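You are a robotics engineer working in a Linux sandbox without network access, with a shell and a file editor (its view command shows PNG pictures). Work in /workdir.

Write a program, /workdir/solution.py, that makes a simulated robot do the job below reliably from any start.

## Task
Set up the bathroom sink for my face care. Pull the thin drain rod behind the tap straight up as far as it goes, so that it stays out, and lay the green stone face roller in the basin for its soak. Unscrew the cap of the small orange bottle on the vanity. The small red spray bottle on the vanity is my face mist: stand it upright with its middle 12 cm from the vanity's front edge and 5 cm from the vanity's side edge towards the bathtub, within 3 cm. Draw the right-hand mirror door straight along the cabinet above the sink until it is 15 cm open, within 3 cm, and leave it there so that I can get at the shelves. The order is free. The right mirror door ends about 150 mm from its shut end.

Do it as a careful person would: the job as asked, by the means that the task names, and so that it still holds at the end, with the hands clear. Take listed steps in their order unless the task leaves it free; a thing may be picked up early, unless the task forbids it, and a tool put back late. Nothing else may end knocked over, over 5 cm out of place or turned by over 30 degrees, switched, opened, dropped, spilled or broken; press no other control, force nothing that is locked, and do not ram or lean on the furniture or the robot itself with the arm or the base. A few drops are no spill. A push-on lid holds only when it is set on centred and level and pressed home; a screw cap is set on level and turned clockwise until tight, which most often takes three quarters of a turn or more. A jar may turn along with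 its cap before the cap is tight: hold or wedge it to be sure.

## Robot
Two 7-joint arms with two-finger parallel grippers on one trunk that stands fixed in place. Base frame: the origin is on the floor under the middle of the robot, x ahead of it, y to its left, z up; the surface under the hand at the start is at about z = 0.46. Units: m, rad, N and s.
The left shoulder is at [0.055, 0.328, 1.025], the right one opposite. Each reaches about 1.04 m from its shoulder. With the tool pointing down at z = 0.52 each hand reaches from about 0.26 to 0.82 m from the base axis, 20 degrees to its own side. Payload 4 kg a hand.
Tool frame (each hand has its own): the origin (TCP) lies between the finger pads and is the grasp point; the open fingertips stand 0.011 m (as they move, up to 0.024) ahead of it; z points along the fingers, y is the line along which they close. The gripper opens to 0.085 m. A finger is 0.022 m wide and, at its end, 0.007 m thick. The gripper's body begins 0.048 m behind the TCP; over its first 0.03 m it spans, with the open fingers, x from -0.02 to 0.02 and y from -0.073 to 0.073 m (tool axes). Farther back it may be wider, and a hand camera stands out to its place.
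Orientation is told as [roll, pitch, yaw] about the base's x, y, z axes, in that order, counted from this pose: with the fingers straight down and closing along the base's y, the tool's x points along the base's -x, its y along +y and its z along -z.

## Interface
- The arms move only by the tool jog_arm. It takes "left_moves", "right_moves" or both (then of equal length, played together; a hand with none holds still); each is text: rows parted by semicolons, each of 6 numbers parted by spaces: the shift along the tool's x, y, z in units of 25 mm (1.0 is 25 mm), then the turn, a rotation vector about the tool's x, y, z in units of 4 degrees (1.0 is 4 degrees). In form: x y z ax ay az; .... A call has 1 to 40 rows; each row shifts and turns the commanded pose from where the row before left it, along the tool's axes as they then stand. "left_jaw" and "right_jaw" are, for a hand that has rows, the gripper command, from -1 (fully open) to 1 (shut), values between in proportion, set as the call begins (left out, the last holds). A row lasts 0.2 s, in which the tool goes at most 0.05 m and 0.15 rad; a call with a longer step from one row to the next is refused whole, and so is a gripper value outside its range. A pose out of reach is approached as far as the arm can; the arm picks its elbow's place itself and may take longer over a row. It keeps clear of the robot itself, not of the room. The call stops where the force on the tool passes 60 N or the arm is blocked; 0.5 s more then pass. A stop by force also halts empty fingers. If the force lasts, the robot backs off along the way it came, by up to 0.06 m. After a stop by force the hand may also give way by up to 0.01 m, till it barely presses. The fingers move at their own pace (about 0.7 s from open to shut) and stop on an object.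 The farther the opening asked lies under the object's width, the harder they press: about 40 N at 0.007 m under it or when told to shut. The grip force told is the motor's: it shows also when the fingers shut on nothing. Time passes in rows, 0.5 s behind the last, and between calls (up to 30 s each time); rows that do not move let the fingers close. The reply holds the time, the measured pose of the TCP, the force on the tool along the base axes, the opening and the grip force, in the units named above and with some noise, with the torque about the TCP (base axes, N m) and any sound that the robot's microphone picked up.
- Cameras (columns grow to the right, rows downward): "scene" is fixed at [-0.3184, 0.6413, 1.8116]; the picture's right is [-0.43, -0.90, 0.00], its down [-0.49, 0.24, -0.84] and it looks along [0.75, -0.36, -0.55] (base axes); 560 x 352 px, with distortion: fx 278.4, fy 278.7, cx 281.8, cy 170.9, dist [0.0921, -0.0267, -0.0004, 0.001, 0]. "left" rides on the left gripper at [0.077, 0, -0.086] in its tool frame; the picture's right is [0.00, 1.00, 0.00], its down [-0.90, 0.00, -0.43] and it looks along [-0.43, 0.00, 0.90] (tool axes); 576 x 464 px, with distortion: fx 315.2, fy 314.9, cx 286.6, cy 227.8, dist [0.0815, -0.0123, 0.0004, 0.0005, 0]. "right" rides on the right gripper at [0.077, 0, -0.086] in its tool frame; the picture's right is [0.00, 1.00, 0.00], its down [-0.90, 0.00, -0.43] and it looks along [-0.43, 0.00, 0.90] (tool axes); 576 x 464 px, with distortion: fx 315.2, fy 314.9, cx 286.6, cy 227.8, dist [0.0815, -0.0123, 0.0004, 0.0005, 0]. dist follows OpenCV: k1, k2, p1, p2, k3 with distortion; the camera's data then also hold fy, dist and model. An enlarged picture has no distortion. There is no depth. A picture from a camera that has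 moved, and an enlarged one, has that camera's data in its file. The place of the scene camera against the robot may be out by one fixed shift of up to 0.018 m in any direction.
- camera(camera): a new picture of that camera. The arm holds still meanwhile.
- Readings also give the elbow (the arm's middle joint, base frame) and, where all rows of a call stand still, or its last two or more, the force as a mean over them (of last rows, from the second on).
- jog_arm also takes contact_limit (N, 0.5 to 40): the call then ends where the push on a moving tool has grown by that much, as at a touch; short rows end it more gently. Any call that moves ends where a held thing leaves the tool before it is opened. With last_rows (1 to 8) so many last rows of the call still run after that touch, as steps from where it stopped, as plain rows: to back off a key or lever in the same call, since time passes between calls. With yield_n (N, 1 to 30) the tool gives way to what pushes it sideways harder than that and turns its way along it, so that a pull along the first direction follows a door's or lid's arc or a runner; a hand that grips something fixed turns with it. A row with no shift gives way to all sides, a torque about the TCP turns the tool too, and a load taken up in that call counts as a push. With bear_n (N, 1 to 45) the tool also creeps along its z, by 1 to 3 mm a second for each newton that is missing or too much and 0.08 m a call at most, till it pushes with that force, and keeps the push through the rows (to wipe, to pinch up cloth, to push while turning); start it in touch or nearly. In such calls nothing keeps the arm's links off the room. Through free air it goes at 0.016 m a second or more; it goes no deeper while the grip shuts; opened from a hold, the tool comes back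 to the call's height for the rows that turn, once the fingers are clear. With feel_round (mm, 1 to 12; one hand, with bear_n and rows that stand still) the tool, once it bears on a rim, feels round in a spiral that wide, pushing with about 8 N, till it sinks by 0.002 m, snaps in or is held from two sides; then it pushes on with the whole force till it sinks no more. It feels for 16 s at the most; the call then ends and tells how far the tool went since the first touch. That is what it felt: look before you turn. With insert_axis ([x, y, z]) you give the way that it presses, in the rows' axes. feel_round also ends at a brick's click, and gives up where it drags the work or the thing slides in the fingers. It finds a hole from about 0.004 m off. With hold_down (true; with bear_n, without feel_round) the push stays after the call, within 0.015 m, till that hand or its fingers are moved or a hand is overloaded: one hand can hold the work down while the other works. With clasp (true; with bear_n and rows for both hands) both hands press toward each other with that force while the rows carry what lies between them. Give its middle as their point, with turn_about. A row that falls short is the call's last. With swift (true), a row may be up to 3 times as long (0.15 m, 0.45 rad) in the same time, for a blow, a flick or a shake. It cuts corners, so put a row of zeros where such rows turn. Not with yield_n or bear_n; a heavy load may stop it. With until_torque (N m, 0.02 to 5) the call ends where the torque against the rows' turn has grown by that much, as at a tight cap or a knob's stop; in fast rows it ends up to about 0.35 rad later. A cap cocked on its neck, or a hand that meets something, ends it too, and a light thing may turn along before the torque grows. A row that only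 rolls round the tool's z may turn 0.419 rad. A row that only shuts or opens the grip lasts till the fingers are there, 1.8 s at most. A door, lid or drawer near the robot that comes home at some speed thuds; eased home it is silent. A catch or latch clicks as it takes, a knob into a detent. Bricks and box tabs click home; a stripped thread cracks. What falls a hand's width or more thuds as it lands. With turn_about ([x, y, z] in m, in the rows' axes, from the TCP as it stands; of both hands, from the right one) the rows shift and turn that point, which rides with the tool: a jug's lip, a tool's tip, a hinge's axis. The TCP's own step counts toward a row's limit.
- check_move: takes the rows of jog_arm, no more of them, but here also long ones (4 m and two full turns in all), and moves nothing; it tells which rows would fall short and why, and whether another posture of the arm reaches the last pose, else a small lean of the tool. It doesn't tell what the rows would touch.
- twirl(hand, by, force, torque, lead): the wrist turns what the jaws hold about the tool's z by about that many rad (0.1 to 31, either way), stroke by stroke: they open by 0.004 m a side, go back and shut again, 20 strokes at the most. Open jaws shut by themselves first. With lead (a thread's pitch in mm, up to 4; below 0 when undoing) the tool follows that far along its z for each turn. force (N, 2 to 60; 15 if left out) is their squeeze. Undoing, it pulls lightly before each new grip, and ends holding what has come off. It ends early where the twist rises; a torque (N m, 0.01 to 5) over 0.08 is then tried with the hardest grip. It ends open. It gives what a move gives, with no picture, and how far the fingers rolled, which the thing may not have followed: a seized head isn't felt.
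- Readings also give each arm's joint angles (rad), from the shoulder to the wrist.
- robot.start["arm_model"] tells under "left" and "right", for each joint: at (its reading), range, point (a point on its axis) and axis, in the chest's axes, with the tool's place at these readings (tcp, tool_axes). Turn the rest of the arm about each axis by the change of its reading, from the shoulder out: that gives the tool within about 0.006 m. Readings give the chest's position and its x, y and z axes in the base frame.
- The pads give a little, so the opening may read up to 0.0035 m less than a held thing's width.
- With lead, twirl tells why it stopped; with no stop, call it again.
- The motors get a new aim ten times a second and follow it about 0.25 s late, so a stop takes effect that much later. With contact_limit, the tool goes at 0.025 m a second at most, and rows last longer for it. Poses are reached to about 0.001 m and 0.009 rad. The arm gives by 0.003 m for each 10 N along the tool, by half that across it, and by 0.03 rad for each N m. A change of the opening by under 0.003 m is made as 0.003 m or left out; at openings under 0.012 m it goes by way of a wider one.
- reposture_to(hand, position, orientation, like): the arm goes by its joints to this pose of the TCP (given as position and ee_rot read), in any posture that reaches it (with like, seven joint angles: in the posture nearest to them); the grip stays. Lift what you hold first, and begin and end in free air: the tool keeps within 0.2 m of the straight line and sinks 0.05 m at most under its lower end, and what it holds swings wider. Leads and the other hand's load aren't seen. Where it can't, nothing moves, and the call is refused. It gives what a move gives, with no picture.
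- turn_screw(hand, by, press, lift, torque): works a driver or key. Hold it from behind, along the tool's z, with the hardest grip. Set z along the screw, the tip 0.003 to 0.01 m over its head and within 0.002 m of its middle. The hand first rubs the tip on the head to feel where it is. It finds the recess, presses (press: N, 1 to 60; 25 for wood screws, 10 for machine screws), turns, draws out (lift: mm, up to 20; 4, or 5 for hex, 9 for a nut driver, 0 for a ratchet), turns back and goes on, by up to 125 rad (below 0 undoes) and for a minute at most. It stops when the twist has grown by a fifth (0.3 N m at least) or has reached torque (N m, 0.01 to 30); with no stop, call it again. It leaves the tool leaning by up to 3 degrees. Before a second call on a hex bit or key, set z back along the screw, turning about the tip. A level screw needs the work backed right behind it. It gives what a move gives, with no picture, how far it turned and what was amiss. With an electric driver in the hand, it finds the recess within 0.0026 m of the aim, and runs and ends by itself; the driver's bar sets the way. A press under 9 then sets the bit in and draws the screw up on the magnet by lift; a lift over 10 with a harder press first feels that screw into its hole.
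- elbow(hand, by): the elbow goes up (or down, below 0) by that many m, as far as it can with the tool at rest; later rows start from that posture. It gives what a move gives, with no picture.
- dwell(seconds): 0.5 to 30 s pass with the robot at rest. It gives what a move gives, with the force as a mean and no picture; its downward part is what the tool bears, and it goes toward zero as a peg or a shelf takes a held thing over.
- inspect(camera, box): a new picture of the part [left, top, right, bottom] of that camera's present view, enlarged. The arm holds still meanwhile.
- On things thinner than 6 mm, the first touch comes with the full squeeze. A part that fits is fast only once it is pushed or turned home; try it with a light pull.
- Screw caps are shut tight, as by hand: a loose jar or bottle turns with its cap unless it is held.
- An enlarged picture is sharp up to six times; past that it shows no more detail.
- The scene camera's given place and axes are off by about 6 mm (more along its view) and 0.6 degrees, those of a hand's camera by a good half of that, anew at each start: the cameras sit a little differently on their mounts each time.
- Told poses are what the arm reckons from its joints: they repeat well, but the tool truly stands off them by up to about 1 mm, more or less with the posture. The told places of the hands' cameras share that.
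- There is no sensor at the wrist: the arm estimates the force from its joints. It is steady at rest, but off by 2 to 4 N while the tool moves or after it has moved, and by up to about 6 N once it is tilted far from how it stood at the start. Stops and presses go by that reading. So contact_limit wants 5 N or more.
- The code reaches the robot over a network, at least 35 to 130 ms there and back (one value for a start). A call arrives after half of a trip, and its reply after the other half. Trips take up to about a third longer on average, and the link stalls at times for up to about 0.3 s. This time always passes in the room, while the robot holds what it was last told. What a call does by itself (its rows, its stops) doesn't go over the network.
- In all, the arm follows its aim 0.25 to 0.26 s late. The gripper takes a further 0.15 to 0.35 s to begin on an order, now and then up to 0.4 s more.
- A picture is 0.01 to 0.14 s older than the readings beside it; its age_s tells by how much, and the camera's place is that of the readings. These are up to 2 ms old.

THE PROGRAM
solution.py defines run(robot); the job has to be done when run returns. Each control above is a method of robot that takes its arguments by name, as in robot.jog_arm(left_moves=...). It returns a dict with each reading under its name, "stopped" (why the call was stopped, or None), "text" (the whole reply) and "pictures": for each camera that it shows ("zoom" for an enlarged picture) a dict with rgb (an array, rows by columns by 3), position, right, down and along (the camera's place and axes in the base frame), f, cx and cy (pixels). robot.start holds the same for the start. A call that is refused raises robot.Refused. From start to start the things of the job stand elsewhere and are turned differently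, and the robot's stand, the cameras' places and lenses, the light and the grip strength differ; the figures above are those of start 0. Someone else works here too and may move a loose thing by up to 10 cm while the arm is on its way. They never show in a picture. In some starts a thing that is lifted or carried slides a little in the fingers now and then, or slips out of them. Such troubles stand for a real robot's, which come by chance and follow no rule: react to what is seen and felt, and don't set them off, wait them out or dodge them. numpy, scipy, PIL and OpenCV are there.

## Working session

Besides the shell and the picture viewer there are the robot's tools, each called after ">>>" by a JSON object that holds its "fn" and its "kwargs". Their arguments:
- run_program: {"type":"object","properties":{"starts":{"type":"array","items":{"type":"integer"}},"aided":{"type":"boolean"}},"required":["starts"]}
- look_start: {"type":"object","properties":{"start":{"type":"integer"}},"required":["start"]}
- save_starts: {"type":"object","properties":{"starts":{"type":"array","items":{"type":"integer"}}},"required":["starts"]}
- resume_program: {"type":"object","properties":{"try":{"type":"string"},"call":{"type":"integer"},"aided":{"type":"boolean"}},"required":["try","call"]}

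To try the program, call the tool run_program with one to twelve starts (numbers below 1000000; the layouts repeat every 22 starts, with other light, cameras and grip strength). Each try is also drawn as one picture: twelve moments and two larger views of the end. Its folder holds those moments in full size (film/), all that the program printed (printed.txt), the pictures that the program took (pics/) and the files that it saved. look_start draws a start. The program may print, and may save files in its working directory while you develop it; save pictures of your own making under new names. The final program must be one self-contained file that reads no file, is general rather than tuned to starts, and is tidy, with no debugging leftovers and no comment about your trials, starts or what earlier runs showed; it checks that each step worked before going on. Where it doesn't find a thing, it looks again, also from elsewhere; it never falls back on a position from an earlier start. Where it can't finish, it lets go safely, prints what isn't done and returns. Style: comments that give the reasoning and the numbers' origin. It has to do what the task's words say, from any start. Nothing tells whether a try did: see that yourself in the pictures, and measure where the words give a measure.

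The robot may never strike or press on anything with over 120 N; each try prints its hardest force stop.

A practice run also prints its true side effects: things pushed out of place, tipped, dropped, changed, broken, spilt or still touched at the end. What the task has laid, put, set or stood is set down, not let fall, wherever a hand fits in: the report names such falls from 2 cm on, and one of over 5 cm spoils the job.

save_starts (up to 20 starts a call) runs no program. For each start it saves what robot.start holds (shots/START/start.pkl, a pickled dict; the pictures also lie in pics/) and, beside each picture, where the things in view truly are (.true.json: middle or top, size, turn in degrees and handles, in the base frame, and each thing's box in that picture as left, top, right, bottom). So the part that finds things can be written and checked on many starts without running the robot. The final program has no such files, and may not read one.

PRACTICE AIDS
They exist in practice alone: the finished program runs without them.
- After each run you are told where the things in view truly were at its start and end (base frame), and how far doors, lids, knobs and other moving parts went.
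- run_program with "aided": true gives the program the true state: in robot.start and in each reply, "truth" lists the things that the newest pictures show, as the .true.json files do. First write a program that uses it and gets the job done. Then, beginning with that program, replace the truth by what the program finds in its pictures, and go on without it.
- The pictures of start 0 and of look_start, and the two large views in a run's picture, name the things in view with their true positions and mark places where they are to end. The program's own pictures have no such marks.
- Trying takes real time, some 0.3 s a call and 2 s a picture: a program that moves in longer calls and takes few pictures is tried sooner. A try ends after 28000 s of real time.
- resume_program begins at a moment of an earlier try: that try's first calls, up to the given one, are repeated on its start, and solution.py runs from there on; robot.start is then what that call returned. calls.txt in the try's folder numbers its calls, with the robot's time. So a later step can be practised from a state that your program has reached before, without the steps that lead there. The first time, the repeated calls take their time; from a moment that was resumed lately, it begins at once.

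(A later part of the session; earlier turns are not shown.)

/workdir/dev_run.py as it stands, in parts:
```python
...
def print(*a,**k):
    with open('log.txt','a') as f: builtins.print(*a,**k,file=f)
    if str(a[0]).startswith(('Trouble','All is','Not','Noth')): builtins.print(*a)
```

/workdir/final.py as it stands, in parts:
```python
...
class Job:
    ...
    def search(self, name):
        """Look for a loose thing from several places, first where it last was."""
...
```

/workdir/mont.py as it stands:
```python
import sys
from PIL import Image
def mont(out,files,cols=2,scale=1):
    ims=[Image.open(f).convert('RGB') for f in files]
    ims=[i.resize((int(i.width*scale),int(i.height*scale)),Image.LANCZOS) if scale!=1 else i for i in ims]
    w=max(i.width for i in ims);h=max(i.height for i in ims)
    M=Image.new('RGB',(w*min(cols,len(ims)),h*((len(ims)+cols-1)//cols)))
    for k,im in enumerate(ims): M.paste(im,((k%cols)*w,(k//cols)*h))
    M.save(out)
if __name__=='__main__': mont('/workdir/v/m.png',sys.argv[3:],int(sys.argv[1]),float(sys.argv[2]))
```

View /workdir/v/m.png

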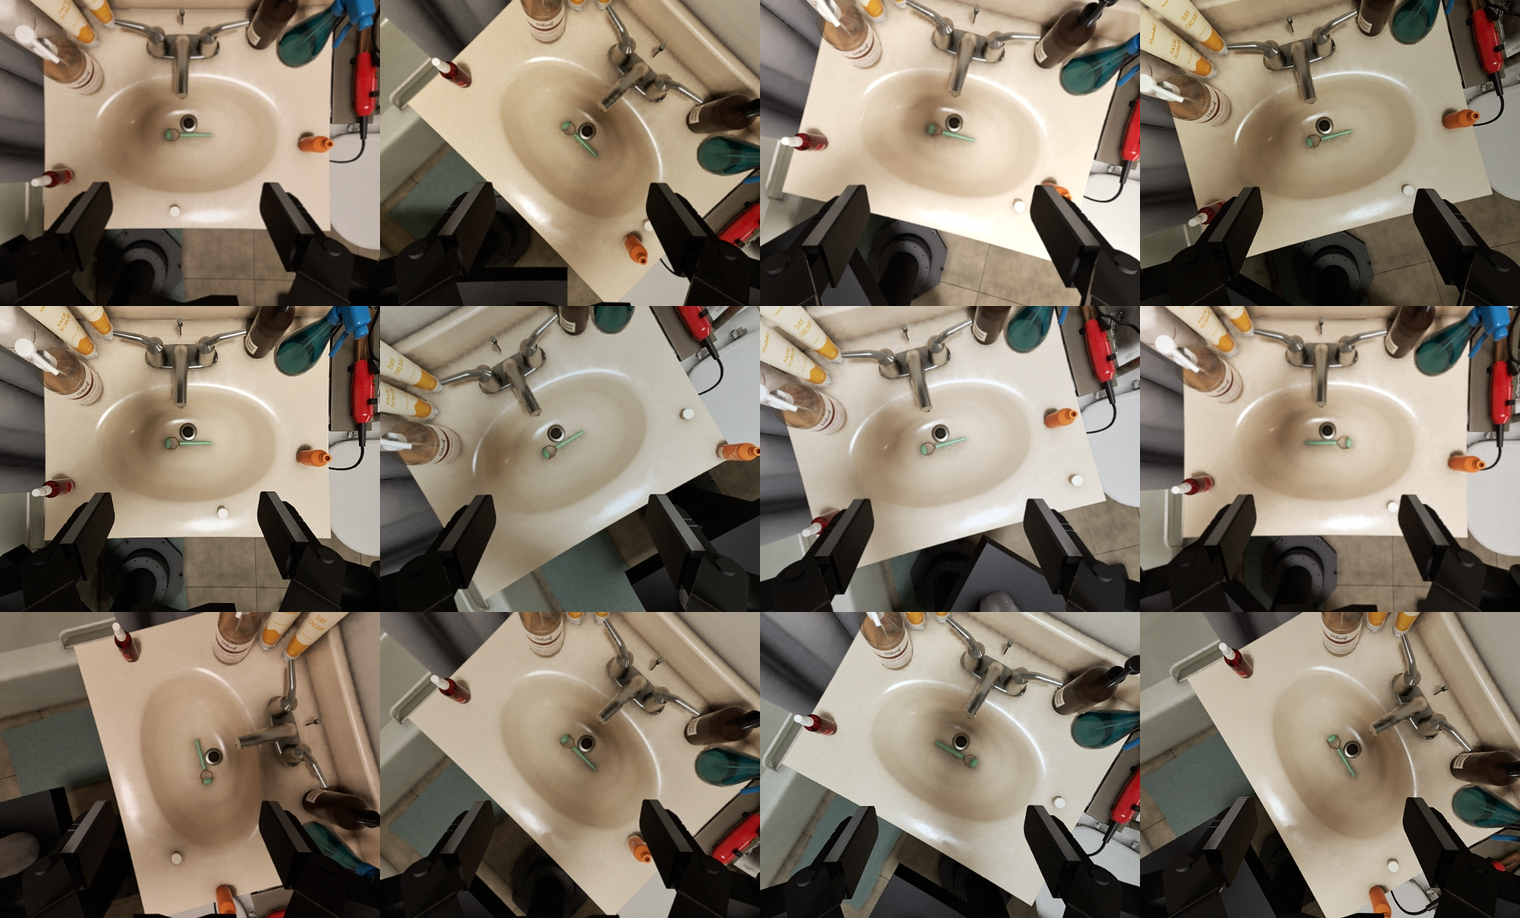

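```bash
cd /workdir && for s in 180 195; do ls runs/051_start$s/pics/*.png | tail -6; ls runs/051_start$s/film | tail -3; done; python3 - <<'E'
import re,glob
for d in sorted(glob.glob('runs/051_start*')):
    t=open(d+'/calls.txt').read().splitlines()
    hits=[l for l in t if re.search(r'left the|slip|thud|crack|refus|blocked|fell',l,re.I)]
    print(d,len(t),len(hits))
    for l in hits[:6]: print('   ',l[:60],'...',l[-160:])
E
head -c 1200 runs/051_start182/calls.txt
```

```text
runs/051_start180/pics/165_left.png
runs/051_start180/pics/173_right.png
runs/051_start180/pics/264_right.png
runs/051_start180/pics/278_right.png
runs/051_start180/pics/280_right.png
runs/051_start180/pics/282_right.png
09_267s.png
10_314s.png
11_382s.png
runs/051_start195/pics/170_right.png
runs/051_start195/pics/178_left.png
runs/051_start195/pics/261_left.png
runs/051_start195/pics/274_left.png
runs/051_start195/pics/276_left.png
runs/051_start195/pics/278_left.png
09_265s.png
10_313s.png
11_380s.png
runs/051_start177 324 0
runs/051_start180 243 0
runs/051_start182 693 0
runs/051_start185 256 0
runs/051_start188 260 0
runs/051_start189 223 0
runs/051_start190 305 0
runs/051_start191 294 0
runs/051_start193 396 0
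runs/051_start195 240 0
runs/051_start196 209 0
runs/051_start197 231 0
1 2.3 s elbow
2 5.3 s reposture_to
3 7.7 s reposture_to
4 9.8 s reposture_to
5 9.9 s camera
6 14.1 s reposture_to
7 15.7 s reposture_to
8 15.8 s camera
9 18.8 s reposture_to
10 19.0 s camera
11 26.1 s reposture_to
12 29.9 s reposture_to
13 31.8 s reposture_to
14 34.0 s reposture_to
15 35.6 s jog_arm
16 36.6 s jog_arm
17 36.7 s camera
18 38.5 s jog_arm
19 39.9 s jog_arm
20 40.9 s jog_arm
21 41.7 s jog_arm
22 42.5 s jog_arm
23 43.3 s jog_arm
24 44.1 s jog_arm
25 44.9 s jog_arm
26 45.7 s jog_arm
27 46.5 s jog_arm
28 47.3 s jog_arm
29 48.1 s jog_arm
30 49.0 s jog_arm
31 51.1 s jog_arm
32 52.2 s jog_arm
33 53.4 s jog_arm
34 54.2 s jog_arm
35 55.6 s jog_arm
36 56.6 s jog_arm
37 57.4 s jog_arm
38 58.2 s jog_arm
39 59.0 s jog_arm
40 61.5 s jog_arm
41 62.5 s jog_arm
42 64.3 s jog_arm
43 67.3 s reposture_to
44 70.3 s reposture_to
45 71.7 s jog_arm
46 72.7 s jog_arm
47 72.8 s camera
48 74.9 s jog_arm
49 76.3 s jog_arm
50 77.3 s jog_arm
51 81.7 s jog_arm
52 82.5 s jog_arm
53 83.3 s jog_arm
54 84.5 s jog_arm
55 85.5 s jog_arm
56 86.9 s jog_arm
57 87.0 s camera
58 90.8 s reposture_to
59 93.6 s reposture_to
60 96.5 s reposture_to
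61 98.3 s reposture_to
62 98.4 s camera
63 101.5 s jog_arm
64 101.6
```

```bash
cd /workdir && python3 mont.py 3 0.85 runs/051_start180/pics/264_right.png runs/051_start180/pics/278_right.png runs/051_start180/pics/280_right.png runs/051_start195/pics/261_left.png runs/051_start195/pics/274_left.png runs/051_start195/pics/276_left.png; grep -v -E 'jog_arm$|reposture_to$|camera$' runs/051_start1*/calls.txt | head -60
```

```text
runs/051_start177/calls.txt:1 1.9 s elbow
runs/051_start177/calls.txt:2 4.2 s elbow
runs/051_start180/calls.txt:1 1.9 s elbow
runs/051_start182/calls.txt:1 2.3 s elbow
runs/051_start185/calls.txt:1 1.9 s elbow
runs/051_start185/calls.txt:2 4.2 s elbow
runs/051_start188/calls.txt:1 1.8 s elbow
runs/051_start188/calls.txt:2 4.1 s elbow
runs/051_start189/calls.txt:1 1.5 s elbow
runs/051_start190/calls.txt:1 1.9 s elbow
runs/051_start190/calls.txt:2 4.2 s elbow
runs/051_start191/calls.txt:1 1.8 s elbow
runs/051_start191/calls.txt:2 4.1 s elbow
runs/051_start193/calls.txt:1 1.5 s elbow
runs/051_start195/calls.txt:1 1.5 s elbow
runs/051_start196/calls.txt:1 1.5 s elbow
runs/051_start197/calls.txt:1 1.5 s elbow
```

View /workdir/v/m.png

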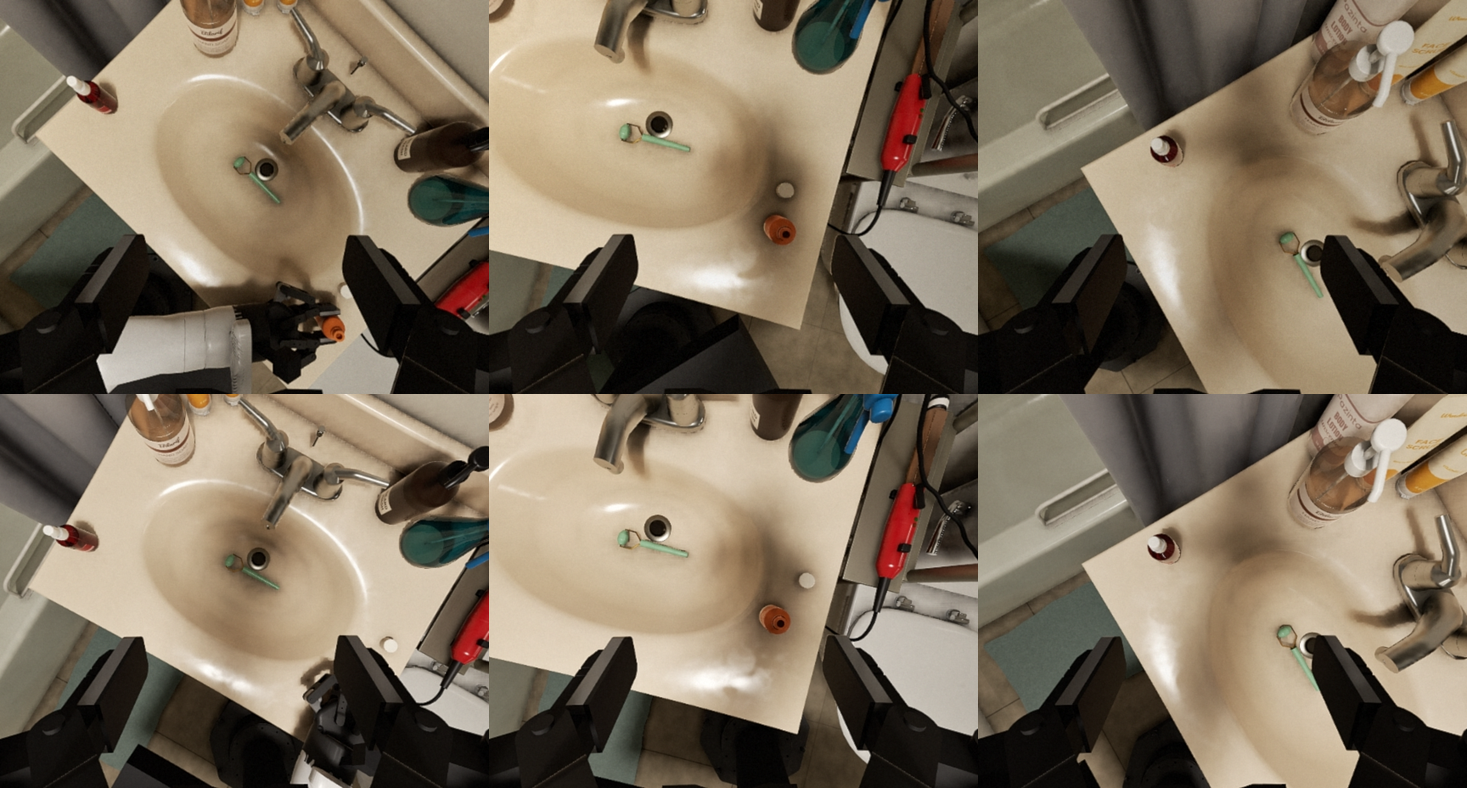

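View /workdir/runs/051_start182/film.png

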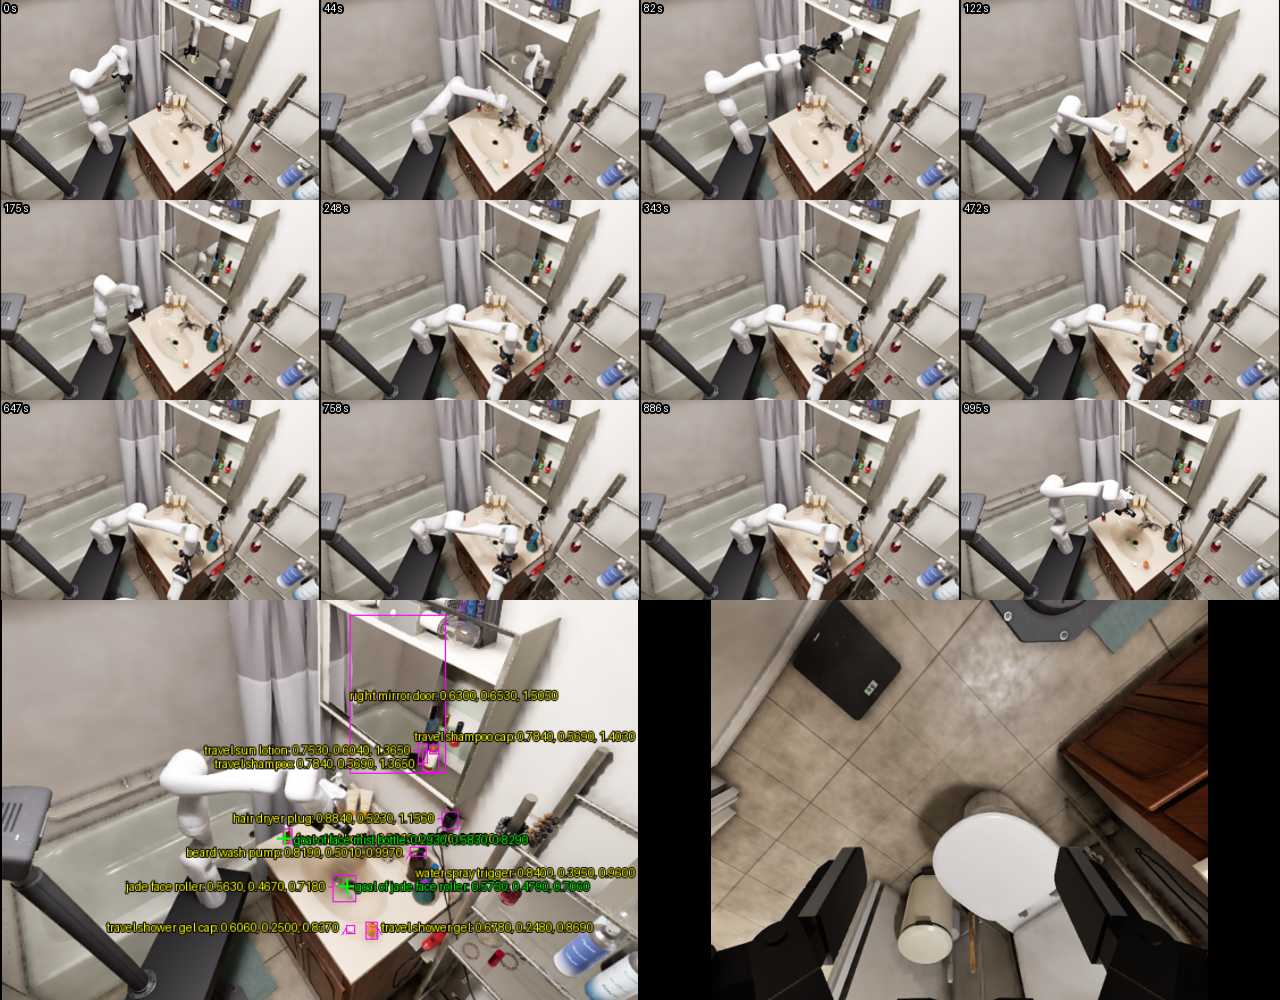

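```bash
cd /workdir && for d in runs/049_start* runs/051_start*; do cmp -s $d/solution.py solution.py && s=same || s=DIFF; echo "$d $s $(tr '\n' '|' < $d/printed.txt)"; done; python3 -m py_compile solution.py && echo compiles; grep -n -i -E 'debug|truth|open\(|np\.load|pickle|imread|imwrite' solution.py | head
```

```text
runs/049_start154 same All is done.|
runs/049_start156 same All is done.|
runs/049_start157 same All is done.|
runs/049_start159 same All is done.|
runs/049_start160 same Trouble with the orange bottle: no clear posture reaches it.|All is done.|
runs/049_start161 same All is done.|
runs/049_start162 same Trouble with the face roller: the left hand ended 135 mm off its aim (stopped in row 12 (left hand): the held thing left the tool; the commanded pose is now the measured one).|All is done.|
runs/049_start164 same Trouble with the face roller: the left hand ended 168 mm off its aim (stopped in row 11 (left hand): the held thing left the tool; the commanded pose is now the measured one).|All is done.|
runs/049_start165 same Trouble with the face roller: the left hand ended 186 mm off its aim (stopped in row 10 (left hand): the held thing left the tool; the commanded pose is now the measured one).|All is done.|
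runs/049_start170 same All is done.|
runs/049_start172 same All is done.|
runs/049_start175 same All is done.|
runs/051_start177 same All is done.|
runs/051_start180 same All is done.|
runs/051_start182 same All is done.|
runs/051_start185 same All is done.|
runs/051_start188 same All is done.|
runs/051_start189 same All is done.|
runs/051_start190 same All is done.|
runs/051_start191 same All is done.|
runs/051_start193 same Trouble with the face roller: the roller isn't found twice in the same place.|All is done.|
runs/051_start195 same All is done.|
runs/051_start196 same All is done.|
runs/051_start197 same All is done.|
compiles
```

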